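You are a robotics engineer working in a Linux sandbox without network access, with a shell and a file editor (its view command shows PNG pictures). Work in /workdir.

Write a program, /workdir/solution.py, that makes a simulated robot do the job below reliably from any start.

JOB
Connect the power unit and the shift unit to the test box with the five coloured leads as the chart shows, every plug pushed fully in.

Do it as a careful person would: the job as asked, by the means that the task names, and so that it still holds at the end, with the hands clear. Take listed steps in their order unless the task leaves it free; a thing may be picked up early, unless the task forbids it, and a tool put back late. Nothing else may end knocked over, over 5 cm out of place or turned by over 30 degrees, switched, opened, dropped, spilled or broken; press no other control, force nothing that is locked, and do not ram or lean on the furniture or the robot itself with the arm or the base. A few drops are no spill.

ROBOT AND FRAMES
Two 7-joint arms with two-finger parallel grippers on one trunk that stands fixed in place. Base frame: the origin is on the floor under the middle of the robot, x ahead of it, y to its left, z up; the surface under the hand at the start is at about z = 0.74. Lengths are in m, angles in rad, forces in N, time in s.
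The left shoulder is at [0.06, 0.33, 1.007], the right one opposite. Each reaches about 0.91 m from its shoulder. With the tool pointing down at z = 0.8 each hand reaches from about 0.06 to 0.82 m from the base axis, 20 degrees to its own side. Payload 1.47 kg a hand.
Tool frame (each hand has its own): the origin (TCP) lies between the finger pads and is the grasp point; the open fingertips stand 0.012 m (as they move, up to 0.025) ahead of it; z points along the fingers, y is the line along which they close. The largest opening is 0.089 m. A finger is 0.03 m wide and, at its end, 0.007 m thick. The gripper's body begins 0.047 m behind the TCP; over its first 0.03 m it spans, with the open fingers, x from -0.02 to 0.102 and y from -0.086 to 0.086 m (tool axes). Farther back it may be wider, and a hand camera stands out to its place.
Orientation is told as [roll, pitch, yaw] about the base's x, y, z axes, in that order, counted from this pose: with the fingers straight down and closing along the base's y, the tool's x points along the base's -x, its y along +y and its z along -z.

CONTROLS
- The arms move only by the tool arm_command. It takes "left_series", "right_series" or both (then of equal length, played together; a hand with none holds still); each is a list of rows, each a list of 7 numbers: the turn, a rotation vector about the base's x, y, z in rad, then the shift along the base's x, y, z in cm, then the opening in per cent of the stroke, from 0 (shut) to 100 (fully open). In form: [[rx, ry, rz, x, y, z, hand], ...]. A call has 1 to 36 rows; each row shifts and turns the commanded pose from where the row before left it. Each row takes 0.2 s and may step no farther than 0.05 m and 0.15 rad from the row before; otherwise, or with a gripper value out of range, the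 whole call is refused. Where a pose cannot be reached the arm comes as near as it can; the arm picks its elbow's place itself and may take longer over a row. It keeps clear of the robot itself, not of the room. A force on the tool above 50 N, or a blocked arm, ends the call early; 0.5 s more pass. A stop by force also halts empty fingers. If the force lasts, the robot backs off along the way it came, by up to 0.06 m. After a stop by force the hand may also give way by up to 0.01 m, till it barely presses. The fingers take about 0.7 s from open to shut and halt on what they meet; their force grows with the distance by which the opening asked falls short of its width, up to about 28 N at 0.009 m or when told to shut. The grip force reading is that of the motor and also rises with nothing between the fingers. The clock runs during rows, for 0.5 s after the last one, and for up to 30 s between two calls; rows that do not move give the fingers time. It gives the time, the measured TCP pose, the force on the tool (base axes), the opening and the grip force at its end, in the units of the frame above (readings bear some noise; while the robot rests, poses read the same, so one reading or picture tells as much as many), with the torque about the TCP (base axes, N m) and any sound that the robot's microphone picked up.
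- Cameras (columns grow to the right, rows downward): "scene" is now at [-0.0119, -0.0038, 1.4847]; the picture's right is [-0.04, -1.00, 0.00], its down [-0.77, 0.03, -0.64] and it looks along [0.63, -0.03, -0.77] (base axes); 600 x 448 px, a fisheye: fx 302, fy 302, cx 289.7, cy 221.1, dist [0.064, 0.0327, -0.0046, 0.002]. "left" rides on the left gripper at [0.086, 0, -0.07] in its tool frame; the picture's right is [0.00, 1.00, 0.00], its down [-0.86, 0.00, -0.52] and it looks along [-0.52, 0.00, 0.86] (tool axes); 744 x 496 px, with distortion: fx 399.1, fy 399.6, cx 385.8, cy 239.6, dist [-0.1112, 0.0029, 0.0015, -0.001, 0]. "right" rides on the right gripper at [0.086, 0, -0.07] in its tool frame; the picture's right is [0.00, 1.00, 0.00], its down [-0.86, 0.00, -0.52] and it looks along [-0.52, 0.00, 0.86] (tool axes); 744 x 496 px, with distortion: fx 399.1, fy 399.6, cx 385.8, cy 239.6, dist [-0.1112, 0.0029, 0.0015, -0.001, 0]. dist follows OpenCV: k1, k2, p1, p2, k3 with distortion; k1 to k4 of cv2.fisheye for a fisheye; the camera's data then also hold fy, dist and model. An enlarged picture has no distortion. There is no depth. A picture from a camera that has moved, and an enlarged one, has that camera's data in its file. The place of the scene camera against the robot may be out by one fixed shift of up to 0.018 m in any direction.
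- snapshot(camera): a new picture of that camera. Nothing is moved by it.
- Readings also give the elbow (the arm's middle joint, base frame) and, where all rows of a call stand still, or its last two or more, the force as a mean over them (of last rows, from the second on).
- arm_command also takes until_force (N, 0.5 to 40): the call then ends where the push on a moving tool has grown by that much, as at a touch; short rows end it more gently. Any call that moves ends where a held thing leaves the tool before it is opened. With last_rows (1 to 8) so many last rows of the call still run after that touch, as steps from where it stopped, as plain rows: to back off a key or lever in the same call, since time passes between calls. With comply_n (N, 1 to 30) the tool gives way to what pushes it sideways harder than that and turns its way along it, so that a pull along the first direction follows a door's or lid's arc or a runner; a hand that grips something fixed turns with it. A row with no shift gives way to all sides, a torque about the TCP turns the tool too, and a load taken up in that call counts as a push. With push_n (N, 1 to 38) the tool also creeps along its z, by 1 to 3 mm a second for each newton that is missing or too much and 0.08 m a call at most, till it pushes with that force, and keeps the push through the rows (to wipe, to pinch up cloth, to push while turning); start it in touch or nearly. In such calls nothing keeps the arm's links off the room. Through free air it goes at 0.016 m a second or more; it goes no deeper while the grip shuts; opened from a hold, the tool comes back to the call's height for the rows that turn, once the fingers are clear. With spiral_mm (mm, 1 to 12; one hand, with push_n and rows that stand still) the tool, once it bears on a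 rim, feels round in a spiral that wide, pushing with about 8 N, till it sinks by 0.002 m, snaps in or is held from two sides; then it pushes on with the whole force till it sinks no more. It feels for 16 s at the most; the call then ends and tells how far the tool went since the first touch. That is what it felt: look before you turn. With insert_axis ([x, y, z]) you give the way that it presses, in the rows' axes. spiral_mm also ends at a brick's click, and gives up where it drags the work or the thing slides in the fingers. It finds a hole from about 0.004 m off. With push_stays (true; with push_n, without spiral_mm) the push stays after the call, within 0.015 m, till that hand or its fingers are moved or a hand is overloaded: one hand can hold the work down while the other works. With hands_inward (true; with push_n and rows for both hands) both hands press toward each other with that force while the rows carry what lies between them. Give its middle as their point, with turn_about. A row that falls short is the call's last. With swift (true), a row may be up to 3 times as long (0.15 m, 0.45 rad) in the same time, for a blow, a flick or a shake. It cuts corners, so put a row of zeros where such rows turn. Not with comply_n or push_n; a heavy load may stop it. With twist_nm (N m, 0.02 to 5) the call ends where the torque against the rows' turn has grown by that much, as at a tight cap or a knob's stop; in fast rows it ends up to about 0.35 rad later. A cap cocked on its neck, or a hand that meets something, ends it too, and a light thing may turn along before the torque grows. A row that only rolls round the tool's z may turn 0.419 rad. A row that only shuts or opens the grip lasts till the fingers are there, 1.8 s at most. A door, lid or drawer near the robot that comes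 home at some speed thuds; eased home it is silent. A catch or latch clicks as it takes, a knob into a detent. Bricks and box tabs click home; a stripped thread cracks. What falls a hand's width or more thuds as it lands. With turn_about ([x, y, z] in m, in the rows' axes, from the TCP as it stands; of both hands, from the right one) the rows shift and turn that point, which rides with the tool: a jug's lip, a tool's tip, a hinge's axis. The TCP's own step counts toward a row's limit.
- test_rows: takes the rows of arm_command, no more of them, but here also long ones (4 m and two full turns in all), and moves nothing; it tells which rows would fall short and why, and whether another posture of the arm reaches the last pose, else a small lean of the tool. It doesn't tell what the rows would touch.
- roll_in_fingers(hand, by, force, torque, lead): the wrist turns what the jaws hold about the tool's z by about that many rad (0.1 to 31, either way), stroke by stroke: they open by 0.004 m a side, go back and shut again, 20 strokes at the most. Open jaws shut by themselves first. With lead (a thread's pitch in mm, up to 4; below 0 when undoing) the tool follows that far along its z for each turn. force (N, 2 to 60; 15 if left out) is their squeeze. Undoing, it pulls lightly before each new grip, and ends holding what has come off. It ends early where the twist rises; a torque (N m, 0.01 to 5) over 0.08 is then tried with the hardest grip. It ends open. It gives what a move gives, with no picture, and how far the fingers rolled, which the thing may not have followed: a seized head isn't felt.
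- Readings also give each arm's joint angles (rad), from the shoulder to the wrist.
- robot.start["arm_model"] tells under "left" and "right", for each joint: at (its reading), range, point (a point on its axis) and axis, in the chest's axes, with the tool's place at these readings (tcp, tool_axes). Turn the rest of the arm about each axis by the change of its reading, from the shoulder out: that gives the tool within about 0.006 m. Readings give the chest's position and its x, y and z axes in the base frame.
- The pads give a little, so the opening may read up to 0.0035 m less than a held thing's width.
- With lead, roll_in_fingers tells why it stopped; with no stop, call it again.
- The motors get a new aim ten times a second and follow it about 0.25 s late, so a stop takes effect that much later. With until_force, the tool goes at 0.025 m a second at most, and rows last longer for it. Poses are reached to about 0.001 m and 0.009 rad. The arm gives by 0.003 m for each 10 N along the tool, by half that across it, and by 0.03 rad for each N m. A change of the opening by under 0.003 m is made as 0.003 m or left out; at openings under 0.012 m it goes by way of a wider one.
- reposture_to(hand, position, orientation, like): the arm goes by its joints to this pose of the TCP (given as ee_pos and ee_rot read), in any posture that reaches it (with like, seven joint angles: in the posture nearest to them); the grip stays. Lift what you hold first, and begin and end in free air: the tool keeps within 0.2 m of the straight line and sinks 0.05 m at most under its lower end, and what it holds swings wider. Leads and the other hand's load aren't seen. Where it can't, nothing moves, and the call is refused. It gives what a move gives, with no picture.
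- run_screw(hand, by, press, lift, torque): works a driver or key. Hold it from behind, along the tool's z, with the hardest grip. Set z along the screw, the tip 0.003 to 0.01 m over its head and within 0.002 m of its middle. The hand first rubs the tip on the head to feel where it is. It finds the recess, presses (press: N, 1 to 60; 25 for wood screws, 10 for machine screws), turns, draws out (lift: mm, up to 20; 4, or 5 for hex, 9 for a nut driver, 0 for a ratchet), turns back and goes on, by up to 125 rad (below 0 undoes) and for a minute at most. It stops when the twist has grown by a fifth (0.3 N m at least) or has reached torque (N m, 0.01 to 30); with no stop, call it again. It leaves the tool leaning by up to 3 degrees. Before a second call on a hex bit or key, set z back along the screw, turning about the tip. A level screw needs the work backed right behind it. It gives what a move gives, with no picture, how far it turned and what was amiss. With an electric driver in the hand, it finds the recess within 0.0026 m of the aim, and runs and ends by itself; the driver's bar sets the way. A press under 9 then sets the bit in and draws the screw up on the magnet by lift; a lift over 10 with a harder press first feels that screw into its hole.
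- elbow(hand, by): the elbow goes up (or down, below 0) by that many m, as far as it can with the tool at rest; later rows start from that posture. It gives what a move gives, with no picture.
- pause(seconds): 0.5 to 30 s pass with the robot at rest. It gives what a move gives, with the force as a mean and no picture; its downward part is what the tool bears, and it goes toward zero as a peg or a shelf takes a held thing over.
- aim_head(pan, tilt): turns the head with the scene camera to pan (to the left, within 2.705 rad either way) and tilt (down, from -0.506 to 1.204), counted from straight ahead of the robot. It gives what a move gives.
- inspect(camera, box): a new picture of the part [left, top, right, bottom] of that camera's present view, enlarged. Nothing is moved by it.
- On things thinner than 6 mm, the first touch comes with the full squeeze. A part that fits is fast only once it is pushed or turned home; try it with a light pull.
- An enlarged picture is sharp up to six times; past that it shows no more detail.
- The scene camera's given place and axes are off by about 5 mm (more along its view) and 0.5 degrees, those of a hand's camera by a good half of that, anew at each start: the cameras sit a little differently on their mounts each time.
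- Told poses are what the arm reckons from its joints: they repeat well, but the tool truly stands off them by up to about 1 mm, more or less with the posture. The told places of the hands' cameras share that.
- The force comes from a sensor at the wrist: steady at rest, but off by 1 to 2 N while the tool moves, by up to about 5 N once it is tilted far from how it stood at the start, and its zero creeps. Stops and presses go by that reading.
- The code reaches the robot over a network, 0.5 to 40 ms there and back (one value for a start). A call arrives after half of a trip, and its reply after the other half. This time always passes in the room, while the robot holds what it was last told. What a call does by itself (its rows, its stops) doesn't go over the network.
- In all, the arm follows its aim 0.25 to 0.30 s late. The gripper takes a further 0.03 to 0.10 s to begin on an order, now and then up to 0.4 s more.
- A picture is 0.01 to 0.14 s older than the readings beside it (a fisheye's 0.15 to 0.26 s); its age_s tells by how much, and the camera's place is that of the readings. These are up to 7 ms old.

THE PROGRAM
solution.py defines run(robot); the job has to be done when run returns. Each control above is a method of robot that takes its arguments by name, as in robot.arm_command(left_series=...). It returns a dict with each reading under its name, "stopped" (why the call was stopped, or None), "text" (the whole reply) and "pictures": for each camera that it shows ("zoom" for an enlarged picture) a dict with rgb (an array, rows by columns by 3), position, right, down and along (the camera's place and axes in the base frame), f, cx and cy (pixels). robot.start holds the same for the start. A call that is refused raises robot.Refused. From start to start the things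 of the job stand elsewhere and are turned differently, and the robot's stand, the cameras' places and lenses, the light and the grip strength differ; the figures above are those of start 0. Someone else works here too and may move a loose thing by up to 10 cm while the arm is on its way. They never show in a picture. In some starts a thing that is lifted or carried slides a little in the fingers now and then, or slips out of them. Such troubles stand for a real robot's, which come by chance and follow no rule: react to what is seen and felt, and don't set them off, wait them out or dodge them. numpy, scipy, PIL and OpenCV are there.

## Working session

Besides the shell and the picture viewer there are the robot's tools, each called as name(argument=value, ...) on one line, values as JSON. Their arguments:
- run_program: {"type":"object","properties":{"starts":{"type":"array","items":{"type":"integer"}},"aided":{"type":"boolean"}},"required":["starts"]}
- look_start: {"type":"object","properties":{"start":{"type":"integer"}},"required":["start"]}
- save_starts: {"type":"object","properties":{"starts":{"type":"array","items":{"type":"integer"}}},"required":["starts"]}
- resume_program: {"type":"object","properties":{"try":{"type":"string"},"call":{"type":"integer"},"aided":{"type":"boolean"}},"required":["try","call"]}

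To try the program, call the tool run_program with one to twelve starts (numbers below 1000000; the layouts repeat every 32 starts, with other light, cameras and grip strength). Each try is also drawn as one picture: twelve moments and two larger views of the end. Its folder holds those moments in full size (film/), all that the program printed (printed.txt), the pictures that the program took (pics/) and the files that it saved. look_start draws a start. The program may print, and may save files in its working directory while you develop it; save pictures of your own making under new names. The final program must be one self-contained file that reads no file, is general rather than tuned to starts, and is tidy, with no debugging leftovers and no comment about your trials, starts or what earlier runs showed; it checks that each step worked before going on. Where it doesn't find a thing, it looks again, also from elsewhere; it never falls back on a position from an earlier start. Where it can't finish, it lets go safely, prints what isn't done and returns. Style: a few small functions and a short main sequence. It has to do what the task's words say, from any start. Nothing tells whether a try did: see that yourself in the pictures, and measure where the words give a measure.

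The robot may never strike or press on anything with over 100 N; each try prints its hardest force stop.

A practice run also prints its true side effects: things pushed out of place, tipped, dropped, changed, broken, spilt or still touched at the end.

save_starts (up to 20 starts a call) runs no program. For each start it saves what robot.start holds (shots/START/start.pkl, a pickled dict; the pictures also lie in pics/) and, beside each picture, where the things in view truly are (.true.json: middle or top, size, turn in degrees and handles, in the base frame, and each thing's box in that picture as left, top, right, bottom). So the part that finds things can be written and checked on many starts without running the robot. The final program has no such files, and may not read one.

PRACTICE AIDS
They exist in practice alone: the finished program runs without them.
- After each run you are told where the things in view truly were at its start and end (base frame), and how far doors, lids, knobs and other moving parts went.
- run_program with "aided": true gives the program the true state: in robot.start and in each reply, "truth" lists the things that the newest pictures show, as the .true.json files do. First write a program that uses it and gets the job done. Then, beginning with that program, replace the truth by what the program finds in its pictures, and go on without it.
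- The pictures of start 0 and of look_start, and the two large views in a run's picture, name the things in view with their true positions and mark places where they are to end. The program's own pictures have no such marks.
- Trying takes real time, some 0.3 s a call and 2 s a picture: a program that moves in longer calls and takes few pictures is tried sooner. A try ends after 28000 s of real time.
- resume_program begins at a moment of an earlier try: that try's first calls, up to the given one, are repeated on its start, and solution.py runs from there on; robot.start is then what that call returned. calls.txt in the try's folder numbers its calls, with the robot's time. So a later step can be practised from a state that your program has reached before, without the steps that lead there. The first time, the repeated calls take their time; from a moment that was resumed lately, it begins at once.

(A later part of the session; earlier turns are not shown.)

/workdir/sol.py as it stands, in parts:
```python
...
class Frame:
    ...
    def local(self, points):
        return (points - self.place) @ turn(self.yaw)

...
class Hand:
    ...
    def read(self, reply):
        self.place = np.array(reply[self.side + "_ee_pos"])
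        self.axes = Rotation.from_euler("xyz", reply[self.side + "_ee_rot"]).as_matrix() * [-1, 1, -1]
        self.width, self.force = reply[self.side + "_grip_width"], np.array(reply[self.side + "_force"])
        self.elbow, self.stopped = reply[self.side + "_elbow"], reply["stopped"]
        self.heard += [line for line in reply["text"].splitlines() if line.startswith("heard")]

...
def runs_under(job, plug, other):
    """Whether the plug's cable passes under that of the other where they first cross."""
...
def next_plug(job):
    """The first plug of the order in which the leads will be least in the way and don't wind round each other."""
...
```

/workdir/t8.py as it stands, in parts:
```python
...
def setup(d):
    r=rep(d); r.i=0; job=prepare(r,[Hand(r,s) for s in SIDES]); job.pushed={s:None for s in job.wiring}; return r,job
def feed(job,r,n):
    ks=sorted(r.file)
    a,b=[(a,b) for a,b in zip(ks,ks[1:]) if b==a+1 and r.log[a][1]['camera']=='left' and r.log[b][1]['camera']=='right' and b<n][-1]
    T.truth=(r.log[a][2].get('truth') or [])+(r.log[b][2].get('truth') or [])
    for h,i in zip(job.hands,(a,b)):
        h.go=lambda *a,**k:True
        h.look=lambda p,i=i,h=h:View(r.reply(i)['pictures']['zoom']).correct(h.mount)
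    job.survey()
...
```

```bash
cd /workdir && cat src/60_hands.py src/40_plugs.py
```

```text
# ---------------------------------------------------------------- handling a plug

class Hold:
    """How a plug sits in a hand."""

    def __init__(self, hand, plug):
        self.hand, self.colour, self.width = hand, plug.colour, hand.width
        self.note(plug)

    def note(self, plug):
        self.offset, self.turned = (plug.place - self.hand.place) @ self.hand.axes, self.hand.axes.T @ plug.axes

    def plug(self):
        return Plug(self.colour, self.hand.place + self.hand.axes @ self.offset, self.hand.axes @ self.turned)

    def pose(self, plug):
        """The pose of the hand that gives the held plug this one's pose."""
        axes = plug.axes @ self.turned.T
        return plug.place - axes @ self.offset, axes

    def short_of(self, home):
        return -home.frame.local(self.plug().place)[0]

    def kept(self):
        return abs(self.hand.width - self.width) < 0.002

    def usable(self):
        """Look how the plug sits now; false if it is gone or too far askew to be plugged in."""
        plug = self.plug()
        tilt, rise = slippage(self.hand.look(plug.world(lattice(*np.outer([0.045, 0.025, 0.015], [-1, 1])))), plug)
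        if not (self.kept() and -0.11 < self.turned[2, 0] + tilt < 0.45 and abs(rise) < 0.005):
            return False
        self.note(plug.moved(rise * plug.axes[:, 2], tilt * plug.axes[:, 1]))
        return True


def raised(pose, height):
    return np.array([*pose[0][:2], height]), pose[1]


def straighter(plug):
    """The heading with which to lay a plug down again."""
    yaw = plug.frame.yaw
    return yaw - np.clip(yaw, -0.9, 0.9) * (abs(yaw) > 0.6)


def choose_hand(job, plug, socket):
    """A hand for the plug, its turn against the plug, and if it reaches the socket so; the other makes way."""
    lean = plug.place[1] + socket.place[1] + 0.2 * plug.frame.yaw
    hands = sorted(job.hands, key=lambda hand: -hand.sign * lean)
    home, laid = seated(plug.colour, socket), lying(plug.colour, plug.place, straighter(plug))
    flips = (0, np.pi) if abs(plug.frame.yaw) < 1.65 else (np.pi, 0)
    ways = [(flip, end) for end in (laid, plug) for flip in flips]
    if abs(plug.frame.yaw) < 1.2 or gripper_clears(job, plug.frame):
        ways.insert(0, (0, home))
    for flip, end in ways:
        poses = [(station.place + 0.02 * UP, tool_axes(station.frame.yaw + flip)) for station in (plug, end)]
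        for hand, other in (hands, hands[::-1]):
            if min(hand.sign * place[1] for place, _ in poses) > -CROSSING:
                other.step_aside()
                if hand.reaches(*(way for pose in poses for way in (raised(pose, HOVER), pose))):
                    return hand, flip, end is home
    return None, 0, False


def close_look(job, hand, plug, flip, direct):
    """Look at the plug from above and plan the grasp; gives the plug as seen and the grasp, or None."""
    hand.opening = FINGERS
    hand.go(raised((plug.place, tool_axes(plug.frame.yaw + flip)), HOVER))
    grid = plug.frame.world(patch(-0.16, 0.07, -0.08, 0.08, 0.0015) - BODY[2] / 2 * UP)
    sight = job.on_bench(hand.look(grid[::4, ::4]), grid)
    found, rating = sight.either_way(plug)
    print('   close', (1000 * plug.frame.local(found.place)[:2]).round(1), round(np.degrees(found.frame.yaw - plug.frame.yaw), 1), round(rating, 2), truth_of(found))  # DEBUG
    if rating < 0.2 or np.linalg.norm(found.place - plug.place) > 0.016:
        return plug, None
    tail, flip = sight.tail(found), np.pi * (np.cos(plug.frame.yaw + flip - found.frame.yaw) < 0)
    options = candidates(found, tail, flip, direct and not flip)
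    return found, plan_grasp(job, found, options, other_cables(job, sight, found, tail, grid))


def lower(hand, pose, height):
    """Bring the fingertips down to this height over the bench, gently at the last; false if they land early."""
    level = BENCH + REACH + height
    rests = [rest for rest in np.linspace(0.014, 0, 8) if level + rest < hand.place[2]]
    hand.go(*(raised(pose, level + rest) for rest in rests + [0]), until_force=3.5)
    print('   down', round(hand.place[2] - level, 4), hand.stopped)  # DEBUG
    return hand.place[2] < level + 0.005


def slip_in(hand, grasp):
    """Go down beside hanging cables with the fingers shut, then push the cables aside from below."""
    axes, height = tool_axes(grasp.frame.yaw), 0.011 if grasp.use == "drag" else 0.016
    hand.opening = SHUT
    hand.go(raised((grasp.entry, axes), CARRY))
    if not lower(hand, (grasp.entry, axes), height):
        return False
    hand.go(raised((grasp.frame.place, axes), hand.place[2]), step=0.004, until_force=3.5)
    print('   swept', (1000 * grasp.frame.local(hand.place)[:2]).round(1), hand.stopped)  # DEBUG
    hand.grip(grasp.opening)
    return np.linalg.norm(grasp.frame.local(hand.place)[:2]) < 0.004


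def take(hand, grasp):
    """Shut the fingers round the plug, or press them on it; false if something is in the way or nothing there."""
    pose = grasp.frame.place, tool_axes(grasp.frame.yaw)
    if grasp.entry is None:
        hand.opening = grasp.opening
        hand.go(raised(pose, CARRY))
    elif not slip_in(hand, grasp):
        return False
    if not lower(hand, pose, grasp.height):
        return False
    if grasp.use == "slide":
        hand.shift(-0.006 * UP, step=0.002, until_force=3)
        print('   press', round(hand.place[2] - BENCH - REACH, 4), hand.stopped is not None)  # DEBUG
        return bool(hand.stopped) and hand.shift(-0.001 * UP)
    hand.grip(0)
    print('   width', hand.width)  # DEBUG
    return hand.width > 0.002


def let_go(hand, room):
    """Open the fingers by so much and draw them back; what hangs on them is given slack, or more room."""
    hand.grip(hand.opening or hand.width + room)
    for _ in range(6):
        clear = hand.place - 0.04 * hand.axes[:, 2]
        upright = tool_axes(np.arctan2(-hand.axes[1, 0], -hand.axes[0, 0]))
        hand.go((clear, hand.axes), raised((clear, upright), max(clear[2], HOVER)), until_force=3)
        if not hand.stopped:
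            return
        print('   hung', hand.force, hand.place)  # DEBUG
        pull = hand.force * [1, 1, 0]
        if np.linalg.norm(pull) > 1.5:
            hand.shift(0.02 * pull / np.linalg.norm(pull), step=0.004, until_force=5)
        else:
            hand.grip(min(hand.opening + 0.02, STROKE))
    raise Trouble(f"a lead hangs on the {hand.side} hand")


def draw_out(job, hold):
    """Draw a held plug whose nose lies under or against a box clear of it."""
    depth = job.panel.local(hold.plug().outline())[:, 0].max() + 0.01
    if depth > 0:
        hold.hand.shift(turn(job.panel.yaw) @ [-depth, 0, 0.0005], step=0.005, until_force=5)
        print('   drawn', round(depth, 4), hold.hand.stopped)  # DEBUG


def carry(hold, plug):
    """Bring the held plug over the others to this pose; false if it snags or is lost."""
    hand, pose = hold.hand, hold.pose(plug)
    arrived = hand.go(raised((hand.place, hand.axes), CARRY), raised(pose, CARRY), pose, until_force=5)
    if not arrived: print('   carry', hand.stopped, hand.place, pose[0], hand.width)  # DEBUG
    return arrived and hold.kept()


def put_down(hold, spot):
    """Lay the plug down at the spot, or short of it if something holds it back."""
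    hand, level = hold.hand, hold.pose(spot)[0][2]
    print('   park', spot.place[:2], round(np.degrees(spot.frame.yaw)))  # DEBUG
    if hold.kept() and not carry(hold, spot) and hold.kept() and hand.place[2] > level + 0.015:
        hand.go(raised((hand.place, hand.axes), level), until_force=3.5)


def roll_over(hold, spot):
    """Tip a plug that lies on its edge far enough for it to fall flat."""
    hand = hold.hand
    print('   roll')  # DEBUG
    if carry(hold, spot.moved(0.02 * UP)):
        tipped = spot.moved(0.02 * UP, -0.85 * hand.sign * spot.axes[:, 0])
        hand.go(hold.pose(tipped), until_force=5)
        hand.shift(-0.025 * UP, until_force=3)
        hand.shift(0.003 * UP)


def grip_leaning(hold):
    """Lean the hand to the sides of a plug that its lead keeps rolled onto a corner; gives the new hold."""
    hand, plug = hold.hand, hold.plug()
    lean = np.interp(hold.width, [BODY[1], 0.0215, 0.022], [0, 0.35, 0.6])
    hold.offset[2] = REACH - 0.005 + 0.01 * lean
    for roll in (lean, -lean):
        rolled = plug.moved(0.007 * lean * UP, roll * plug.axes[:, 0])
        hand.grip(FINGERS)
        if hand.go(hold.pose(rolled), until_force=3.5):
            hand.grip(0)
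        print('   lean', round(roll, 2), hand.width, hand.stopped)  # DEBUG
        if abs(hand.width - BODY[1]) < 0.001:
            break
    return Hold(hand, rolled)


def push_home(hold, home, forces):
    """Feel for the hole and push, harder if need be; true once the plug snaps home."""
    hand = hold.hand
    hand.heard = []
    for force in forces:
        hand.play([hand.row()] * 2, push_n=force, spiral_mm=4, insert_axis=home.axes[:, 0].tolist(),
                  turn_about=(hold.plug().world([TIP, 0, 0]) - hand.place).tolist())
        print('   pushed', force, (1000 * home.frame.local(hold.plug().place)).round(1), hand.heard, hand.width, hand.stopped)  # DEBUG
        if any("snap" in sound for sound in hand.heard):
            return True
        if not -0.003 < hold.short_of(home) < 0.008 or not hold.kept():
            break
    return False


def insert(job, hold, socket):
    """Carry the plug to the socket and push it in; else it ends clear of the socket, still held."""
    hand, home = hold.hand, seated(hold.colour, socket)
    ahead = home.axes[:, 0]
    hand.go(raised((hand.place, hand.axes), CARRY), until_force=5)
    if not (hold.usable() and carry(hold, home.moved(-0.024 * ahead)) and hold.usable()):
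        return False
    hand.go(hold.pose(home.moved(-0.014 * ahead)), until_force=5)
    job.pushed[socket] = None
    if push_home(hold, home, (22, 28, 32)):
        return True
    hand.shift(-0.03 * ahead, step=0.005)
    return False


def shove(job, hand, plug, grasp):
    """Move a plug along the bench to where it lies freer."""
    shift = free_spot(job, plug, plug.frame.yaw, grasp).place - plug.place
    start = hand.place  # DEBUG
    hand.shift(shift + 0.002 * UP * (grasp.use == "drag"), step=0.001, until_force=5)
    print('   shove', (1000 * shift[:2]).round(), (1000 * (hand.place - start)[:2]).round(), (hand.stopped or '')[30:70])  # DEBUG


def deal_with(job, hold, plug, grasp, socket):
    """Plug it in if it is held well, else bring it to lie better; true if it is in."""
    if grasp.use == "insert" and BODY[1] + 0.0015 <= hold.width < np.hypot(*BODY[1:]) + 0.001 and job.tried(plug):
        hold = grip_leaning(hold)
    on_edge, flat = (abs(hold.width - width) < 0.0015 for width in (BODY[2], BODY[1]))
    if not (on_edge or flat):
        return False
    draw_out(job, hold)
    if flat and grasp.use == "insert" and insert(job, hold, socket):
        return True
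    (put_down if flat else roll_over)(hold, free_spot(job, plug, straighter(plug)))
    return False


def advance(job, plug):
    """Take a loose plug and bring it a step further."""
    socket, done = job.socket_for(plug), False
    hand, *way = choose_hand(job, plug, socket)
    print('PLUG', plug.colour, hand and hand.side, job.panel.local(plug.place)[:2], round(np.degrees(plug.frame.yaw)), '->', round(job.panel.local(socket.place)[1], 3), REC.n, 'FLIP' if way[0] else '', '' if way[1] else 'INDIRECT')  # DEBUG
    seen, grasp = close_look(job, hand, plug, *way) if hand else (plug, None)
    if grasp:
        taken = take(hand, grasp)
        if taken and grasp.use in ("drag", "slide"):
            shove(job, hand, seen, grasp)
        elif taken:
            centred = seen.moved(seen.frame.local(hand.place)[1] * seen.axes[:, 1])
            done = deal_with(job, Hold(hand, centred), seen, grasp, socket)
        let_go(hand, 0.008 if done else 0.028)
    if not done:
        job.setbacks.append((plug, grasp))


def redo(job, socket, take_out=False):
    """Push the plug in a socket home again; if it jams, or has to make way, lay it down instead."""
    home = seated(job.wiring[socket], socket)
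    plug = home.moved(-job.proud.get(socket, 0) * home.axes[:, 0])
    hand = choose_hand(job, home, socket)[0]
    print('PLUG', 'unplug' if take_out else 'reseat', plug.colour, REC.n)  # DEBUG
    if hand is None:
        raise Trouble(f"no hand reaches the {plug.colour} plug in its socket")
    hand.go(raised((plug.place, tool_axes(socket.yaw)), HOVER))
    if take(hand, Grasp("insert", plug.frame.shifted(-0.006, 0, 0), 0.032, SOCKET_HEIGHT - 0.005, None)):
        hold, job.pushed[socket] = Hold(hand, plug), None
        if take_out or (not push_home(hold, home, [25]) and hold.short_of(home) > 0.002):
            hand.shift(-0.03 * home.axes[:, 0], step=0.003)
            job.filled.discard(socket)
            put_down(hold, free_spot(job, lying(plug.colour, socket.world([-0.08, 0, 0]), 0), socket.yaw))
    elif hand.width < 0.002:
        del job.pushed[socket]
        job.filled.discard(socket)
        job.proud.pop(socket, None)
    let_go(hand, 0.012 if socket in job.filled else 0.028)

# ---------------------------------------------------------------- finding plugs

def cone(*sections):
    """Points round the x axis, for each section given as (x, radius)."""
    angles = np.arange(8) * np.pi / 4
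    return np.array([[x, radius * np.cos(a), radius * np.sin(a)] for x, radius in sections for a in angles])


class Plug:
    """A plug, with the middle of its body as origin and its nose along x."""

    SHELL = lattice(*np.outer(BODY / 2, [-1, 1])).reshape(-1, 3)
    NOSE = lattice([0.018, TIP], [-0.0057, 0.0057], [-0.0038, 0.0038]).reshape(-1, 3)
    BOOT = cone((-0.018, 0.0045), (-0.028, 0.003))
    TAIL = cone((-0.028, 0.0023), (-0.045, 0.0023))
    BESIDE_TAIL = lattice([-0.048, -0.030], [-0.011, 0.011], 0).reshape(-1, 3)

    def __init__(self, colour, place, axes):
        self.colour, self.place, self.axes = colour, np.array(place, float), axes
        self.frame = Frame(place, np.arctan2(axes[1, 0], axes[0, 0]))

    def world(self, local):
        return self.place + np.asarray(local) @ self.axes.T

    def outline(self):
        """Points that cover the plug as seen from above; in a socket, also the stiff start of its cable."""
        top = lattice(span(0.018, 0.003), [-0.009, 0, 0.009], 0.007).reshape(-1, 3)
        stiff = lattice(np.arange(-0.06, -0.028, 0.004), 0, 0).reshape(-1, 3)
        return self.world(np.vstack([top, self.NOSE, self.BOOT] + [stiff] * int(self.place[2] > BENCH + 0.03)))

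    def moved(self, shift=(0, 0, 0), rotation=(0, 0, 0)):
        """The plug shifted and turned in the base's axes."""
        return Plug(self.colour, self.place + shift, cv2.Rodrigues(np.array(rotation, float))[0] @ self.axes)


def lying(colour, place, yaw):
    return Plug(colour, [*place[:2], BENCH + BODY[2] / 2], turn(yaw))


def seated(colour, socket):
    return Plug(colour, socket.world([-BODY[0] / 2, 0, 0]), turn(socket.yaw))


class Sight:
    """A picture of the bench, sorted by the colours of the leads."""

    PROBE = lattice(-np.arange(0.002, 0.014, 0.002), [-0.001, 0.001], 0).reshape(-1, 3)

    def __init__(self, view, mat_points):
        redness, blueness, light = cv2.split(tints(view, mat_points))
        masks = {"red": ramp(redness, 0.6, 0.2), "yellow": ramp(-blueness, 0.35, 0.2),
                 "blue": ramp(blueness, 0.38, 0.15)}
        plain = 1 - np.max(list(masks.values()), axis=0)
        grey = ramp(redness + blueness, 0.19, 0.08)
        masks["white"] = plain * np.maximum(grey * ramp(light, -0.1, 0.1), ramp(light, 0.35, 0.08))
        masks["black"] = plain * np.maximum(grey * ramp(-light, 0.1, 0.1), ramp(-light, 0.8, 0.12))
        self.view, self.masks, self.known = view, masks, np.ones(light.shape, bool)

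    def draw(self, image, plug, parts, value, corner=(0, 0)):
        for part in parts:
            outline = cv2.convexHull(np.int32(np.clip(self.view.pixels(plug.world(part)) - corner, -9000, 9000) * 16))
            cv2.fillConvexPoly(image, outline, value, cv2.LINE_AA, 4)
        return image

    def keep(self, where):
        self.masks = {colour: mask * where for colour, mask in self.masks.items()}
        self.known &= where

    def erase(self, plug, margin=0.002):
        """Take a known plug out of the masks."""
        size = 2 * int(margin * self.view.f / np.linalg.norm(plug.place - self.view.place)) + 3
        shape = self.draw(np.zeros(self.view.rgb.shape[:2], np.uint8), plug, [Plug.SHELL, Plug.NOSE, Plug.BOOT], 255)
        self.keep(cv2.dilate(shape, np.ones((size, size))) < 128)

    def erase_beyond(self, edge):
        """Take out of the masks what is seen beyond the y axis of this frame."""
        pixels = np.indices(self.view.rgb.shape[1::-1]).T
        self.keep(edge.local(self.view.on_level(pixels, edge.place[2]))[..., 0] < 0)

    def cable(self, colour, points):
        """Those points of a grid that a cable of this colour covers."""
        return points[cv2.blur(self.view.sample(self.masks[colour], points), (2, 2)) > 0.6]

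    def follow(self, plug, steps):
        """Frames along the cable behind a plug, heading for it; it is followed on under other cables."""
        frames, bends, own = [plug.frame.shifted(-0.028, 0, -0.004)], span(0.45, 0.15), self.masks[plug.colour]
        likely = np.float32(own + 0.4 * (sum(self.masks.values()) - own + ~self.known))
        for _ in range(steps):
            onward = [Frame(frames[-1].place, frames[-1].yaw + bend) for bend in bends]
            seen = self.view.sample(likely, np.array([way.world(self.PROBE) for way in onward])).mean(1)
            seen -= 0.3 * abs(bends)
            if seen.max() < 0.15:
                break
            frames.append(onward[seen.argmax()].shifted(-0.005, 0, 0))
        return frames

    def tail(self, plug):
        """Frames along the first stretch of the cable behind a plug, where it is not hidden."""
        own, (first, *rest) = self.masks[plug.colour], self.follow(plug, 20)
        return [first] + [frame for frame in rest
                          if self.view.sample(own, frame.world([self.PROBE + [0.007, 0, 0]])).mean() > 0.15]

    def strand(self, plug):
        """Close points along a plug's half of its lead, and how far its colour shows at each."""
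        steps = lattice(np.arange(0.005, 0, -0.001), 0, 0).reshape(-1, 3)
        points = np.array([frame.world(steps) for frame in self.follow(plug, 30)])
        return points.reshape(-1, 3), self.view.sample(self.masks[plug.colour], points).ravel()

    def judge(self, near):
        """A function that rates poses near the given plug: 1 for a perfect match."""
        size = self.view.rgb.shape[1::-1]
        pixels = self.view.pixels(near.place + lattice([-0.05, 0.05], [-0.05, 0.05], [-0.01, 0.01])).reshape(-1, 2)
        low, high = (np.clip(corner, 0, size).astype(int) for corner in (pixels.min(0), pixels.max(0)))
        if (high - low).min() < 5:
            return lambda plug: -1.0
        window = np.s_[low[1]:high[1], low[0]:high[0]]
        masks = {colour: mask[window] for colour, mask in self.masks.items()}
        own, dark = (1.4 * masks[colour] + 0.6 * sum(masks.values()) for colour in (near.colour, "black"))
        known = np.float32(self.known[window])
        evidence = cv2.merge([own - known, dark - known, own + 2 * known - 3, -1.5 * masks[near.colour]])
        layers = (Plug.BESIDE_TAIL, 3), (Plug.TAIL, 2), (Plug.NOSE, 1), (Plug.SHELL, 0), (Plug.BOOT, 1)

        def shape(plug):
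            image = np.zeros(evidence.shape, np.uint8)
            for part, channel in layers:
                self.draw(image, plug, [part], 255 * np.eye(4)[channel], low)
            return image.astype(np.float32)

        area = shape(near)[..., :3].sum() + 1
        return lambda plug: float(np.vdot(shape(plug), evidence) / area)

    def either_way(self, plug):
        """The best match near the plug's pose or near that of the plug turned round, and its rating."""
        def belief(match):
            return match[1] + 0.05 * np.cos(match[0].frame.yaw) + 0.03 * min(len(self.tail(match[0])), 5)

        rate, angles = self.judge(plug), np.add.outer([0, np.pi], [0, -0.4, 0.4]).ravel()
        return max((polish(rate, plug.moved(rotation=angle * UP)) for angle in angles), key=belief)

    def find(self, colour, place):
        """The best match of a plug lying at about this place, and its rating."""
        rate = self.judge(lying(colour, place, 0))
        yaws = np.arange(-np.pi, np.pi, np.pi / 12)
        return self.either_way(max((lying(colour, place, yaw) for yaw in yaws), key=rate))

    def find_all(self, colour, points):
        """Matches of plugs over a grid of points on the bench."""
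        step = np.linalg.norm(points[0, 1] - points[0, 0])
        density = cv2.GaussianBlur(self.view.sample(self.masks[colour], points + 0.01 * UP), (0, 0), 0.007 / step)
        peaks = np.argwhere((density > 0.45) & (density == cv2.dilate(density, np.ones((int(0.02 / step),) * 2))))
        peaks = sorted(map(tuple, peaks), key=lambda peak: -density[peak])[:4]
        return [self.find(colour, points[peak]) for peak in peaks]


def polish(rate, plug):
    """The best rated pose that the plug reaches by sliding and turning on its level, and its rating."""
    def pose(steps):
        return plug.moved([0.003 * steps[0], 0.003 * steps[1], 0], 0.15 * steps[2] * UP)

    fit = minimize(lambda steps: -rate(pose(steps)), np.zeros(3), method="Nelder-Mead",
                   options={"initial_simplex": np.eye(4, 3, -1), "xatol": 0.03, "fatol": 0.002})
    return pose(fit.x), -fit.fun


def slippage(view, plug):
    """By how much a held plug is tilted nose down and raised, going by its cross edges."""
    logs = np.log(cv2.blur(cv2.GaussianBlur(view.rgb, (0, 0), 2), (9, 1)) + 8)
    slope = np.sqrt(np.minimum(abs(cv2.Sobel(logs, cv2.CV_32F, 0, 1)).max(2), 0.27))
    sides, middle = [-0.0075, -0.0068, 0.0068, 0.0075], [-0.003, -0.001, 0.001, 0.003]
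    edges = np.vstack([lattice(*edge).reshape(-1, 3) for edge in (
        (TIP, middle, 0.0036), (0.0177, sides + middle, 0.0067), (-0.0177, middle, 0.0067), (-0.0177, sides, -0.0067))])
    tilts, rises = span(0.5, 0.02), span(0.011, 0.0004)
    poses = np.array([plug.moved(rotation=tilt * plug.axes[:, 1]).world(edges) for tilt in tilts])
    fits = view.sample(slope, poses[:, None] + rises[:, None, None] * plug.axes[:, 2]).mean(2)
    tilt, rise = np.unravel_index(fits.argmax(), fits.shape)
    print('   fit', round(-np.degrees(tilts[tilt])), round(fits[abs(tilts) < 0.07][:, abs(rises) < 0.004].max() / fits.max(), 2), round(1000 * rises[rise], 1), truth_of(plug))  # DEBUG
    if fits[abs(tilts) < 0.07][:, abs(rises) < 0.004].max() > 0.93 * fits.max():
        return 0.0, 0.0
    return tilts[tilt], rises[rise]
```

```bash
cd /workdir && cat src/10_base.py src/20_panel.py src/30_chart.py; cat t20.py ok.py
```

```text
"""Connect the power unit and the shift unit to the test box as the chart shows."""
from collections import namedtuple
from contextlib import suppress
from functools import lru_cache

import cv2
import numpy as np
from scipy.optimize import least_squares, linear_sum_assignment, minimize
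from scipy.spatial.distance import cdist
from scipy.spatial.transform import Rotation

BENCH = 0.74
UP = np.array([0.0, 0.0, 1.0])
NOWHERE = np.zeros((0, 3))
SIDES = {"left": 1, "right": -1}
STROKE = 0.0888                               # opening of the fingers at 100 per cent
REACH = 0.025                                 # fingertips ahead of the TCP, nearly shut
BODY = np.array([0.036, 0.018, 0.014])        # a plug's body: length, width, height
TIP = 0.030                                   # from the middle of the body to the end of the nose
CABLE = 0.36                                  # length of a lead between its plugs
SOCKET_HEIGHT = 0.042
CHART_LEAN = 0.3
FINGERS = 0.026                               # opening with which the fingers straddle a plug
SHUT = 0.001                                  # opening of shut fingers that hold nothing
CARRY = BENCH + 0.10                          # height of the TCP that clears the plugs in their sockets
HOVER = BENCH + 0.16
CROSSING = 0.24                               # how far a hand may go into the other's half
ELBOW_OUT = [0.75, -1.2, -0.8, 2.4, -0.75, 1.75, -2.85]   # joint angles of either arm at rest beside the trunk
COLOURS = {"red": (0.9, 0.2, 0.2), "yellow": (1.0, 0.85, 0.15), "blue": (0.15, 0.4, 0.9),
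           "white": (1.0, 1.0, 1.0), "black": (0.15, 0.15, 0.15)}


class Trouble(Exception):
    """The job cannot go on."""


# ---------------------------------------------------------------- geometry

def turn(yaw, pitch=0.0):
    """Axes with x along the heading."""
    return Rotation.from_euler("yz", [pitch, yaw]).as_matrix()


def tool_axes(yaw, pitch=0.0):
    return turn(yaw, pitch) * [-1, 1, -1]


def wrapped(angle):
    return (angle + np.pi) % (2 * np.pi) - np.pi


def lattice(*ranges):
    """All combinations of the given x, y and z values, as an array of points."""
    return np.stack(np.meshgrid(*map(np.atleast_1d, ranges), indexing="ij"), -1)


def patch(back, front, right, left, step):
    """A level grid of points."""
    return lattice(np.arange(back, front, step), np.arange(right, left, step), 0)[:, :, 0]


def ramp(values, middle, half):
    """A soft step from 0 to 1."""
    return np.clip((values - middle) / (2 * half) + 0.5, 0, 1)


def span(half, step):
    return np.arange(-round(half / step), round(half / step) + 1) * step


class Frame:
    """A place with a heading: x ahead, y to the left, z up."""

    def __init__(self, place, yaw):
        self.place, self.yaw = np.array(place, float), float(yaw)

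    def world(self, local):
        return self.place + np.asarray(local, float) @ turn(self.yaw).T

    def local(self, points):
        return (points - self.place) @ turn(self.yaw)

    def shifted(self, *local):
        return Frame(self.world(local), self.yaw)


class View:
    """An enlarged (undistorted) picture with its camera."""

    def __init__(self, picture):
        self.rgb = picture["rgb"].astype(np.float32)
        self.told = np.array(picture["position"]), np.column_stack(
            [picture["right"], picture["down"], picture["along"]])
        self.f, self.middle = picture["f"], np.array([picture["cx"], picture["cy"]])
        self.correct(np.zeros(6))

    def correct(self, mount):
        """Apply the error of the camera's mount: a shift and a turn in its own axes."""
        place, axes = self.told
        self.place = place + axes @ mount[:3]
        self.axes = axes @ Rotation.from_rotvec(mount[3:]).as_matrix()
        return self

    def pixels(self, points):
        local = (points - self.place) @ self.axes
        return self.middle + self.f * local[..., :2] / np.maximum(local[..., 2:], 1e-6)

    def on_level(self, pixels, z):
        rays = np.insert((pixels - self.middle) / self.f, 2, 1.0, axis=-1) @ self.axes.T
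        return self.place + rays * (z - self.place[2]) / rays[..., 2:]

    def sample(self, image, points, outside=0.0):
        at = self.pixels(points).astype(np.float32)
        flat = at.reshape(len(at), -1, 2)
        values = cv2.remap(image, flat, None, cv2.INTER_LINEAR, borderValue=(outside,) * 4)
        return values.reshape(at.shape[:-1] + image.shape[2:])


# ---------------------------------------------------------------- the robot

class Hand:
    """One arm with its gripper and its camera."""

    def __init__(self, robot, side):
        self.robot, self.side, self.sign = robot, side, SIDES[side]
        self.opening, self.mount, self.heard = STROKE, np.zeros(6), []
        self.read(robot.start)
        self.lens = lens = robot.start["pictures"][side]
        self.eye = (lens["position"] - self.place) @ self.axes
        self.eye_axes = self.axes.T @ np.column_stack([lens["right"], lens["down"], lens["along"]])

    def read(self, reply):
        self.place = np.array(reply[self.side + "_ee_pos"])
        self.axes = Rotation.from_euler("xyz", reply[self.side + "_ee_rot"]).as_matrix() * [-1, 1, -1]
        self.width, self.force = reply[self.side + "_grip_width"], np.array(reply[self.side + "_force"])
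        self.elbow, self.stopped = reply[self.side + "_elbow"], reply["stopped"]
        self.heard += [line for line in reply["text"].splitlines() if line.startswith("heard")]

    def row(self, rotation=(0, 0, 0), shift=(0, 0, 0)):
        return [*map(float, rotation), *(100 * float(v) for v in shift), 100 * self.opening / STROKE]

    def rows(self, poses, step=0.045):
        rows, (place, axes) = [], (self.place, self.axes)
        for new_place, new_axes in poses:
            shift, rotation = new_place - place, Rotation.from_matrix(new_axes @ axes.T).as_rotvec()
            count = int(max(np.linalg.norm(shift) / step, np.linalg.norm(rotation) / 0.14)) + 1
            rows += [self.row(rotation / count, shift / count)] * count
            place, axes = new_place, new_axes
        return rows

    def play(self, rows, **options):
        """Run the rows; false if they were stopped."""
        for first in range(0, len(rows), 36):
            self.read(self.robot.arm_command(**{self.side + "_series": rows[first:first + 36]}, **options))
            if self.stopped:
                return False
        return True

    def go(self, *poses, step=0.045, **options):
        """Go through the poses and settle; false if the last one is not reached."""
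        done = self.play(self.rows(poses, step) + [self.row()], **options)
        place, axes = poses[-1]
        astray = Rotation.from_matrix(axes @ self.axes.T).magnitude()
        return done and np.linalg.norm(place - self.place) < 0.004 and astray < 0.04

    def reaches(self, *poses):
        rows = self.rows(poses, step=0.5)
        series = {self.side + "_series": rows}
        return len(rows) <= 36 and "every row is in reach" in self.robot.test_rows(**series)["text"]

    def shift(self, by, **options):
        return self.go((self.place + by, self.axes), **options)

    def grip(self, opening):
        self.opening = opening
        self.play([self.row()] * 2)

    def aimed(self, target, distance, yaw, pitch, slant=0.0):
        """The pose from which the camera sees the target, slant away from its middle."""
        axes = tool_axes(yaw, pitch)
        sight = self.eye_axes @ [0, np.sin(slant), np.cos(slant)]
        return target - axes @ (self.eye + distance * sight), axes

    def look(self, points):
        """A picture that holds the points, as large as may be."""
        local = ((points.reshape(-1, 3) - self.place) @ self.axes - self.eye) @ self.eye_axes
        flat = np.clip(local[:, :2] / np.maximum(local[:, 2:], 1e-3), -1.3, 1.3)
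        flat *= 1 + self.lens["dist"][0] * np.minimum((flat ** 2).sum(1, keepdims=True), 2)
        pixels = flat * self.lens["f"] + [self.lens["cx"], self.lens["cy"]]
        size = np.array(self.lens["rgb"].shape[1::-1])
        low, high = np.clip(pixels.min(0), 0, size - 60), np.clip(pixels.max(0), 60, size)
        reply = self.robot.inspect(camera=self.side, box=[int(v) for v in (*low, *high)])
        return View(reply["pictures"]["zoom"]).correct(self.mount)

    def step_aside(self):
        """Go to rest beside the trunk, with the elbow out."""
        self.opening = STROKE if self.place[2] > BENCH + 0.15 else self.opening
        rest = np.array([0.30, 0.48 * self.sign, BENCH + 0.27])
        above = np.array([*self.place[:2], max(self.place[2], BENCH + 0.2)])
        self.go((above, self.axes), (rest, tool_axes(0)))
        if self.elbow[1] * self.sign < 0.4:
            with suppress(self.robot.Refused):
                self.read(self.robot.reposture_to(
                    hand=self.side, position=rest.tolist(), orientation=[0, 0, 0], like=ELBOW_OUT))


def head_view(robot, target, half_angle):
    """Turn the head to the target and enlarge what lies round it."""
    lens = robot.start["pictures"]["scene"]
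    way = target - lens["position"]
    robot.aim_head(pan=float(np.arctan2(way[1], way[0])), tilt=float(np.arctan2(-way[2], np.hypot(*way[:2]))))
    robot.pause(seconds=0.5)
    half = lens["f"] * half_angle
    box = [lens["cx"] - half, lens["cy"] - half, lens["cx"] + half, lens["cy"] + half]
    return View(robot.inspect(camera="scene", box=[int(v) for v in box])["pictures"]["zoom"])


# ---------------------------------------------------------------- colours

def tints(view, mat_points):
    """Redness, blueness and brightness (logarithmic) against the mat of the bench."""
    logs = np.log(cv2.GaussianBlur(view.rgb, (0, 0), 0.8) + 4)
    seen = view.sample(logs, mat_points, np.nan).reshape(-1, 3)
    seen = seen[np.isfinite(seen).all(1)]
    green = seen[abs(seen @ [-1, 2, -1] - 0.39) < 0.15]
    red, green, blue = cv2.split(logs - np.median(green if len(green) else seen, axis=0))
    return cv2.merge([red - green, blue - green, green])


def blobs(mask):
    """The connected parts of a mask, the largest first."""
    count, labels, stats, _ = cv2.connectedComponentsWithStats(mask.astype(np.uint8), connectivity=4)
    return (labels == k for k in 1 + np.argsort(-stats[1:, cv2.CC_STAT_AREA]))


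# ---------------------------------------------------------------- the boxes and their sockets

def find_test_box(robot):
    """The frame at the foot of the teal box's front, roughly."""
    for y in (0.0, 0.3, -0.3):
        view = head_view(robot, np.array([0.55, y, BENCH]), 0.5)
        points = lattice(np.arange(0.3, 0.9, 0.002), y + span(0.4, 0.002), BENCH)[:, :, 0]
        red, blue, _ = cv2.split(view.sample(tints(view, points), points))
        teal = next(blobs((red < -0.15) & (blue > 0.07) & (blue < 0.35)), None)
        if teal is None or teal.sum() < 4000 or teal[:, [0, -1]].any():
            continue
        columns = np.flatnonzero(teal.any(0))[10:-10]
        back = points[len(teal) - 1 - teal[::-1].argmax(0)[columns], columns]
        frame = Frame([0, 0, BENCH], -np.arctan(np.polyfit(back[:, 1], back[:, 0], 1)[0]))
        local = frame.local(points[teal])
        front = np.percentile(local[:, 0], 0.3)
        foot = local[local[:, 0] < front + 0.015, 1]
        return frame.shifted(front, (foot.min() + foot.max()) / 2, 0)
    raise Trouble("the test box is not to be seen")


def face_points(frame, half_width, half_height, step, lean=0.0):
    """A grid on an upright or leaning front, laid out as one sees it."""
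    grid = lattice(0, -span(half_width, step), -span(half_height, step))[0].swapaxes(0, 1)
    return frame.world(grid @ turn(0, lean).T)


def find_rims(view, face, half_width, depths=(0.0,)):
    """Pixels of the bright socket rims on the front of a box, from left to right."""
    step, grey, best = 0.00025, view.rgb.min(2), []
    y, z = np.abs(np.meshgrid(span(0.010, step), span(0.008, step)))
    edge = np.maximum(y - 0.0065, z - 0.0045)
    template = (np.exp(-(edge / 0.0006) ** 2) - 0.1 * (edge < 0)).astype(np.float32)
    for depth in depths:
        points = face_points(face.shifted(depth, 0, 0), half_width + 0.010, 0.022, step)
        match = cv2.matchTemplate(view.sample(grey, points), template, cv2.TM_CCOEFF_NORMED)
        points = points[len(y) // 2:, y.shape[1] // 2:]
        rims = []
        for row, column in np.argwhere((match > 0.55) & (match == cv2.dilate(match, np.ones((81, 81))))):
            near = np.s_[max(row - 2, 0):row + 3, max(column - 2, 0):column + 3]
            weights = np.maximum(match[near] - 0.8 * match[row, column], 0)
            middle = np.tensordot(weights, points[near][:len(weights), :weights.shape[1]], 2) / weights.sum()
            rims.append((column, match[row, column], view.pixels(middle)))
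        best = max(best, rims, key=lambda found: sum(rim[1] for rim in found))
    return np.array([rim[2] for rim in sorted(best, key=lambda rim: rim[0])])


def row_frame(places):
    """The frame in the middle of a row of sockets, heading into the box."""
    return Frame(places.mean(0), -np.arctan(np.polyfit(places[:, 1], places[:, 0], 1)[0]))


def sight_sockets(hand, face, counts, half_width, angles):
    """Look at a box from several angles; gives (view, rim pixels) for each good look."""
    sightings = []
    for yaw, pitch, slant in angles:
        hand.go(hand.aimed(face.place, 0.19, face.yaw + yaw, pitch, slant))
        view = hand.look(face_points(face, half_width + 0.02, 0.035, 0.005))
        rims = find_rims(view, face, half_width, span(0.006 if sightings else 0.03, 0.006))
        if len(rims) in counts:
            counts = [len(rims)]
            sightings.append((view, rims))
            face = row_frame(view.on_level(rims, BENCH + SOCKET_HEIGHT))
    if len(sightings) < 2:
        raise Trouble("the sockets of a box are not to be seen")
    return sightings


def adjust(boxes):
    """Fit the sockets' places and the mount errors of both cameras to all sightings."""
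    guesses = [sightings[0][1].on_level(sightings[0][2], BENCH + SOCKET_HEIGHT) for sightings in boxes]
    cuts = np.cumsum([len(guess) for guess in guesses])[:-1]

    def misfit(values):
        mounts, places = values[:12].reshape(2, 6), values[12:].reshape(-1, 3)
        errors = [(mounts / np.repeat([0.004, 0.006], 3)).ravel(), (places[:, 2] - BENCH - SOCKET_HEIGHT) / 0.002]
        for sightings, sockets in zip(boxes, np.split(places, cuts)):
            for hand, view, rims in sightings:
                hand.mount = mounts[int(hand.sign < 0)].copy()
                errors.append((view.correct(hand.mount).pixels(sockets) - rims).ravel() / view.f / 0.002)
        return np.concatenate(errors)

    fit = least_squares(misfit, np.r_[np.zeros(12), np.concatenate(guesses).ravel()], x_scale=0.001, loss="soft_l1")
    misfit(fit.x)
    return np.split(fit.x[12:].reshape(-1, 3), cuts)


def survey_boxes(hands, foot):
    """Both hands look at the test box, and each at the unit on its side."""
    frontal, steep = (0, -0.55, 0), (0, 0, 0.14)
    face, test_box, units = foot.shifted(0, 0, SOCKET_HEIGHT), [], []
    for hand in hands:
        hand.go((face.world([-0.1, 0.1 * hand.sign, 0.15]), tool_axes(face.yaw)))
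        seen = sight_sockets(hand, face, [5], 0.125, [frontal, (0.55, -0.3, 0), (-0.55, -0.3, 0), steep])
        test_box += [(hand, *sighting) for sighting in seen]
        face = row_frame(seen[0][0].on_level(seen[0][1], BENCH + SOCKET_HEIGHT))
        seen = sight_sockets(hand, face.shifted(0, 0.24 * hand.sign, 0), [2, 3], 0.095, [frontal, steep])
        units.append([(hand, *sighting) for sighting in seen])
        hand.step_aside()
    boxes = [test_box, *units]
    return boxes, adjust(boxes)


# ---------------------------------------------------------------- the chart

def lettering(picture):
    """The dark print on the bright field in a picture, cut to size, with its aspect."""
    grey = picture.min(2)
    field = next(blobs(grey > 0.82 * np.percentile(grey, 75)))
    inside = cv2.fillConvexPoly(np.zeros(grey.shape, np.uint8), cv2.convexHull(cv2.findNonZero(np.uint8(field))), 1)
    inside = cv2.erode(inside, np.ones((5, 5)), borderValue=0) > 0
    ink = np.clip(1 - grey / np.median(grey[field]), 0, 1) * inside
    x, y, width, height = cv2.boundingRect(np.uint8(ink > 0.45 * ink.max()))
    ink = cv2.resize(ink[y:y + height, x:x + width], (48, 16), interpolation=cv2.INTER_AREA)
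    ink = cv2.GaussianBlur(ink, (0, 0), 1)
    return (ink - ink.mean()).ravel() / (ink.std() * np.sqrt(ink.size) + 1e-6), np.log(width / height)


def socket_label(view, socket):
    return lettering(view.sample(view.rgb, face_points(socket.shifted(0, 0, 0.0205), 0.0225, 0.008, 0.0003)))


def match_print(cells, labels):
    """For each cell of the chart the label with the same print, or None if in doubt."""
    alike = np.array([[ink @ other - 0.3 * abs(aspect - its) for other, its in labels] for ink, aspect in cells])
    rows, chosen = linear_sum_assignment(-alike)
    clear = (alike[rows, chosen] > 0.5) & (alike.argmax(1) == chosen)
    return chosen if clear.sum() >= len(cells) - 1 else None


def chart_picture(robot, panel, wide):
    """The chart under its blue title bar, as seen square on."""
    wall = panel.shifted(0.25, 0, 0.15)
    view, points = head_view(robot, wall.place, 0.55), face_points(wall, 0.45, 0.3, 0.002)
    red, green, blue = cv2.split(view.sample(view.rgb, points))
    title = np.uint8((blue > 1.5 * red + 10) & (blue > 1.25 * green))
    title = next(blobs(cv2.morphologyEx(title, cv2.MORPH_CLOSE, np.ones((1, 21)))), None)
    if title is None:
        return None
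    local = wall.local(points[title])
    width = np.ptp(local[:, 1])
    middle = wall.shifted(0, local[:, 1].min() + width / 2, local[:, 2].max() - 0.42 * width)
    view = head_view(robot, middle.place, wide * width / np.linalg.norm(middle.place - view.place))
    return view.sample(view.rgb, face_points(middle, 0.62 * width, 0.52 * width, width / 700, CHART_LEAN))


def chart_columns(picture):
    """The boxes (x, y, width, height) of the chart's wide cells and of its narrow ones, from the top down."""
    grey = cv2.GaussianBlur(picture.min(2), (0, 0), 1)
    for level in (0.82, 0.88, 0.75, 0.92):
        paper = (grey > level * cv2.dilate(grey, np.ones((9, 9)))) & (grey > 0.55 * np.percentile(grey, 90))
        boxes = cv2.connectedComponentsWithStats(np.uint8(paper), connectivity=4)[2][1:, :4]
        boxes = boxes[(boxes[:, 2] > 80) & (boxes[:, 2] < 290) & (boxes[:, 3] > 40) & (boxes[:, 3] < 100)]
        alike = cdist(boxes[:, [0, 2, 3]], boxes[:, [0, 2, 3]]) < 15
        cells = sorted(boxes[alike.sum(1) >= 3], key=lambda cell: cell[1])
        columns = [[cell for cell in cells if (cell[2] > 170) == wide] for wide in (True, False)]
        if all(len(column) == len(COLOURS) for column in columns):
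            return columns
    return [], []


def chart_rows(picture):
    """For each row of the chart: the port's print, the bar's colour and the number's print."""
    rows = []
    for port, number in zip(*chart_columns(picture)):
        port_cell, number_cell = (picture[y:y + height, x:x + width] for x, y, width, height in (port, number))
        x, y = port[0] + port[2] + 25, port[1] + port[3] // 2
        bar = np.median(picture[y - 6:y + 7, x - 10:x + 11], (0, 1)) / np.median(port_cell, (0, 1))
        rows.append((lettering(port_cell), bar, lettering(number_cell)))
    return rows


def read_chart(robot, views, sockets):
    """The colour of the lead that belongs in each socket."""
    inputs, ports = sockets[0], sockets[1] + sockets[2]
    labels = [[socket_label(view, socket) for socket in box] for view, box in zip(views, sockets)]
    for wide in (0.62, 0.75, 0.55):
        picture = chart_picture(robot, row_frame(np.array([socket.place for socket in inputs])), wide)
        rows = chart_rows(picture) if picture is not None else []
        if not rows:
            continue
        names, bars, numbers = zip(*rows)
        names, numbers = match_print(names, labels[1] + labels[2]), match_print(numbers, labels[0])
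        _, colours = linear_sum_assignment(np.linalg.norm(np.array(bars)[:, None] - list(COLOURS.values()), axis=2))
        if names is not None and numbers is not None:
            return {socket: list(COLOURS)[colour] for colour, name, number in zip(colours, names, numbers)
                    for socket in (ports[name], inputs[number])}
    raise Trouble("the chart cannot be read")
from t8 import *
import os
def first(d):
    return int(re.search(r'PLUG .*-> \S+ (\d+)',open('runs/%s/log.txt'%d).read())[1])
ims=[]
for a in sys.argv[1:]:
    d,n=(a.split(':')+[None])[:2]; n=int(n) if n else first(d)
    r,job=setup(d); keep=[]
    ob=job.on_bench
    job.on_bench=lambda v,g:(keep.append(v),ob(v,g))[1]
    with contextlib.redirect_stdout(io.StringIO()): feed(job,r,n)
    name=lambda p:p.colour[:3]+'%d'%round(100*job.panel.local(p.place)[1])
    ow=S.runs_under; S.runs_under=lambda *a:0
    with contextlib.redirect_stdout(io.StringIO()): next_plug(job); old=[name(p) for p in job.order()]
    S.runs_under=ow; t=time.time()
    with contextlib.redirect_stdout(io.StringIO()): next_plug(job); new=[name(p) for p in job.order()]
    pins=['%s<%s'%(name(p),name(q)) for p in job.loose for q in job.loose if p.colour!=q.colour and runs_under(job,p,q)]
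    print(d,int(d.split('start')[1])%32,pins,round(time.time()-t,1))
    if old!=new: print('   old',*old)
    if pins: print('   new',*new)
    im=np.hstack([v.sample(v.rgb,job.panel.world(lattice(np.arange(0.0,-0.30,-0.001),ys,0.003)[:,:,0])) for v,ys in zip(keep,(np.arange(0.38,0,-0.001),np.arange(0,-0.38,-0.001)))]).astype(np.uint8)[:,:,::-1].copy()
    for p,(P,sh) in job.strands.items():
        for q,s in zip(job.panel.local(P)[::3],sh[::3]): cv2.circle(im,(int(round((0.38-q[1])*1000)),int(round(-q[0]*1000))),0 if s>0.5 else 1,(0,255,0) if s>0.5 else (255,0,255),-1)
    cv2.putText(im,d,(5,295),0,.6,(0,0,255),2); ims.append(im)
montage(ims,2,'view/a.png')
# judge tries by the true end places that the aided replies gave
import sys,glob,pickle,numpy as np,re
for d in sorted(glob.glob('runs/%s_*'%sys.argv[1]),key=lambda d:int(d.split('start')[1])):
    t=open(d+'/log.txt').read()
    print(d[5:],'attempts',t.count('PLUG '),'slide',t.count("'slide'"),'drag',t.count("'drag'"),'lift',t.count("'lift'"),'none',t.count('grasp None'),'hung',t.count('hung'),'reseat',t.count('reseat'),t.splitlines()[-1])
```

```bash
cd /workdir && ls runs | grep -E '^04[12]' | tr '\n' ' '; python3 ok.py 041; python3 ok.py 042; cat > t22.py <<'E'
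from t8 import *
def first(d):
    return int(re.search(r'PLUG .*-> \S+ (\d+)',open('runs/%s/log.txt'%d).read())[1])
for d in sys.argv[1:]:
    n=first(d); r,job=setup(d)
    with contextlib.redirect_stdout(io.StringIO()): feed(job,r,n)
    name=lambda p:p.colour[:3]+'%d'%round(100*job.panel.local(p.place)[1])
    out=[]
    for p in job.loose:
        for q in job.loose:
            if p.colour!=q.colour and runs_under(job,p,q):
                g=cdist(job.strands[p][0][:,:2],job.strands[q][0][:,:2]); k=np.flatnonzero(g.min(1)<0.0025)[0]
                out.append('%s<%s@%d/%d'%(name(p),name(q),k,g[k].argmin()))
    print(d,int(d.split('start')[1])%32,out)
E
python3 t22.py $(ls runs | grep -E '^041') 2>&1 | tail -20
```

```text
041_start104 041_start129 041_start143 041_start174 041_start178 041_start238 041_start242 041_start69 041_start70 041_start73 041_start75 041_start81 042_start242 042_start73 042_start75 042_start81 041_start69 attempts 11 slide 1 drag 0 lift 0 none 0 hung 0 reseat 0 cpu 14.132377835
041_start70 attempts 11 slide 0 drag 1 lift 0 none 0 hung 0 reseat 0 cpu 14.986623701
041_start73 attempts 15 slide 0 drag 1 lift 2 none 0 hung 0 reseat 0 cpu 17.907743201
041_start75 attempts 20 slide 0 drag 4 lift 1 none 0 hung 3 reseat 4 cpu 19.914278280999998
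041_start81 attempts 44 slide 4 drag 2 lift 1 none 4 hung 2 reseat 1 cpu 48.207592382
041_start104 attempts 11 slide 0 drag 0 lift 0 none 0 hung 0 reseat 0 cpu 15.116747961
041_start129 attempts 10 slide 0 drag 0 lift 0 none 0 hung 0 reseat 0 cpu 14.554480132
041_start143 attempts 13 slide 1 drag 1 lift 0 none 0 hung 0 reseat 0 cpu 15.902083166999999
041_start174 attempts 11 slide 0 drag 1 lift 0 none 0 hung 0 reseat 0 cpu 14.807481594
041_start178 attempts 12 slide 0 drag 1 lift 0 none 0 hung 0 reseat 1 cpu 14.788057047
041_start238 attempts 11 slide 0 drag 1 lift 0 none 0 hung 0 reseat 0 cpu 14.362646326
041_start242 attempts 18 slide 0 drag 1 lift 3 none 0 hung 0 reseat 1 cpu 20.789949351999997
042_start73 attempts 11 slide 0 drag 1 lift 0 none 0 hung 0 reseat 0 cpu 13.049597397000001
042_start75 attempts 15 slide 0 drag 1 lift 0 none 0 hung 2 reseat 3 cpu 14.502306953000001
042_start81 attempts 52 slide 18 drag 13 lift 0 none 0 hung 0 reseat 3 cpu 47.791612498999996
042_start242 attempts 18 slide 1 drag 5 lift 1 none 0 hung 3 reseat 1 cpu 18.972279688999997
041_start104 8 []
041_start129 1 ['whi-12<bla-25@124/154', 'bla-20<whi-12@100/51']
041_start143 15 ['whi-16<bla-22@75/31']
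041_start174 14 ['whi-14<bla-20@76/56', 'bla-20<whi-9@145/136']
041_start178 18 ['blu3<yel7@88/53']
041_start238 14 ['whi-14<bla-20@75/55', 'bla-20<whi-9@145/136']
041_start242 18 ['blu3<yel7@89/53']
041_start69 5 ['red12<yel12@47/120']
041_start70 6 []
041_start73 9 ['yel7<blu-1@127/93']
041_start75 11 ['bla-21<whi-16@32/54']
041_start81 17 ['blu-3<whi-15@118/150', 'whi-11<blu-3@92/41']
```

```bash
cd /workdir && cat > t23.py <<'E'
from t8 import *
def first(d):
    return int(re.search(r'PLUG .*-> \S+ (\d+)',open('runs/%s/log.txt'%d).read())[1])
for d in sys.argv[1:]:
    n=first(d); r,job=setup(d)
    with contextlib.redirect_stdout(io.StringIO()): feed(job,r,n)
    name=lambda p:p.colour[:3]+'%d'%round(100*job.panel.local(p.place)[1])
    print(d,int(d.split('start')[1])%32)
    full=dict(job.strands)
    for cut in (999,110,0):
        job.strands={p:(a[:cut],b[:cut]) for p,(a,b) in full.items()} if cut else {}
        with contextlib.redirect_stdout(io.StringIO()): next_plug(job); o=[name(p) for p in job.order()]
        print('  ',cut,*o)
E
python3 t23.py 041_start129 041_start174 041_start69 041_start73 041_start81 041_start178 041_start75 041_start143; python3 t20.py 041_start81 041_start129 041_start174 041_start178 >/dev/null
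```

```text
041_start129 1
   999 whi-6 bla-25 whi-12 bla-20 blu1 blu7 yel18 yel13 red28 red32
   110 whi-6 whi-12 bla-20 bla-25 blu1 blu7 yel18 yel13 red28 red32
   0 whi-6 whi-12 bla-20 bla-25 blu1 blu7 yel18 yel13 red28 red32
041_start174 14
   999 whi-9 bla-20 bla-26 whi-14 blu-2 blu4 red22 red28 yel11 yel16
   110 bla-20 bla-26 blu-2 blu4 whi-14 whi-9 red22 red28 yel11 yel16
   0 whi-9 whi-14 bla-20 bla-26 blu-2 blu4 red22 red28 yel11 yel16
041_start69 5
   999 blu-4 blu1 yel12 red12 red17 yel18 whi-9 bla-27 bla-32 whi-15
   110 blu-4 blu1 red17 yel18 red12 yel12 whi-9 bla-27 bla-32 whi-15
   0 blu-4 blu1 red17 yel18 red12 yel12 whi-9 bla-27 bla-32 whi-15
041_start73 9
   999 blu-1 blu-5 whi-10 bla-26 bla-32 whi-16 yel7 red18 red24 yel12
   110 blu-1 blu-5 whi-10 bla-26 bla-32 whi-16 yel7 red18 red24 yel12
   0 blu-1 blu-5 whi-10 bla-26 bla-32 whi-16 yel7 red18 red24 yel12
041_start81 17
   999 bla-23 bla-28 whi-15 blu-3 blu3 whi-11 yel7 red28 red23 yel12
   110 bla-23 bla-28 blu-3 blu3 whi-15 whi-11 yel7 red28 red23 yel12
   0 bla-23 bla-28 blu-3 blu3 whi-15 whi-11 yel7 red28 red23 yel12
041_start178 18
   999 yel7 yel13 blu-2 blu3 whi-12 bla-26 bla-31 whi-16 red24 red29
   110 yel7 yel13 blu-2 blu3 whi-12 bla-26 bla-31 whi-16 red24 red29
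   0 blu-2 blu3 red29 yel7 red24 yel13 whi-12 bla-26 bla-31 whi-16
041_start75 11
   999 red28 red23 whi-16 bla-25 bla-21 blu-5 blu1 whi-11 yel14 yel9
   110 red28 red23 whi-16 bla-25 bla-21 blu-5 blu1 whi-11 yel14 yel9
   0 red28 red23 bla-21 bla-25 whi-16 blu-5 blu1 whi-11 yel14 yel9
041_start143 15
   999 blu0 blu-5 whi-11 bla-22 bla-27 whi-16 red29 red23 yel15 yel9
   110 blu0 blu-5 whi-11 bla-22 bla-27 whi-16 red29 red23 yel15 yel9
   0 blu0 blu-5 whi-11 bla-22 bla-27 whi-16 red29 red23 yel15 yel9
```

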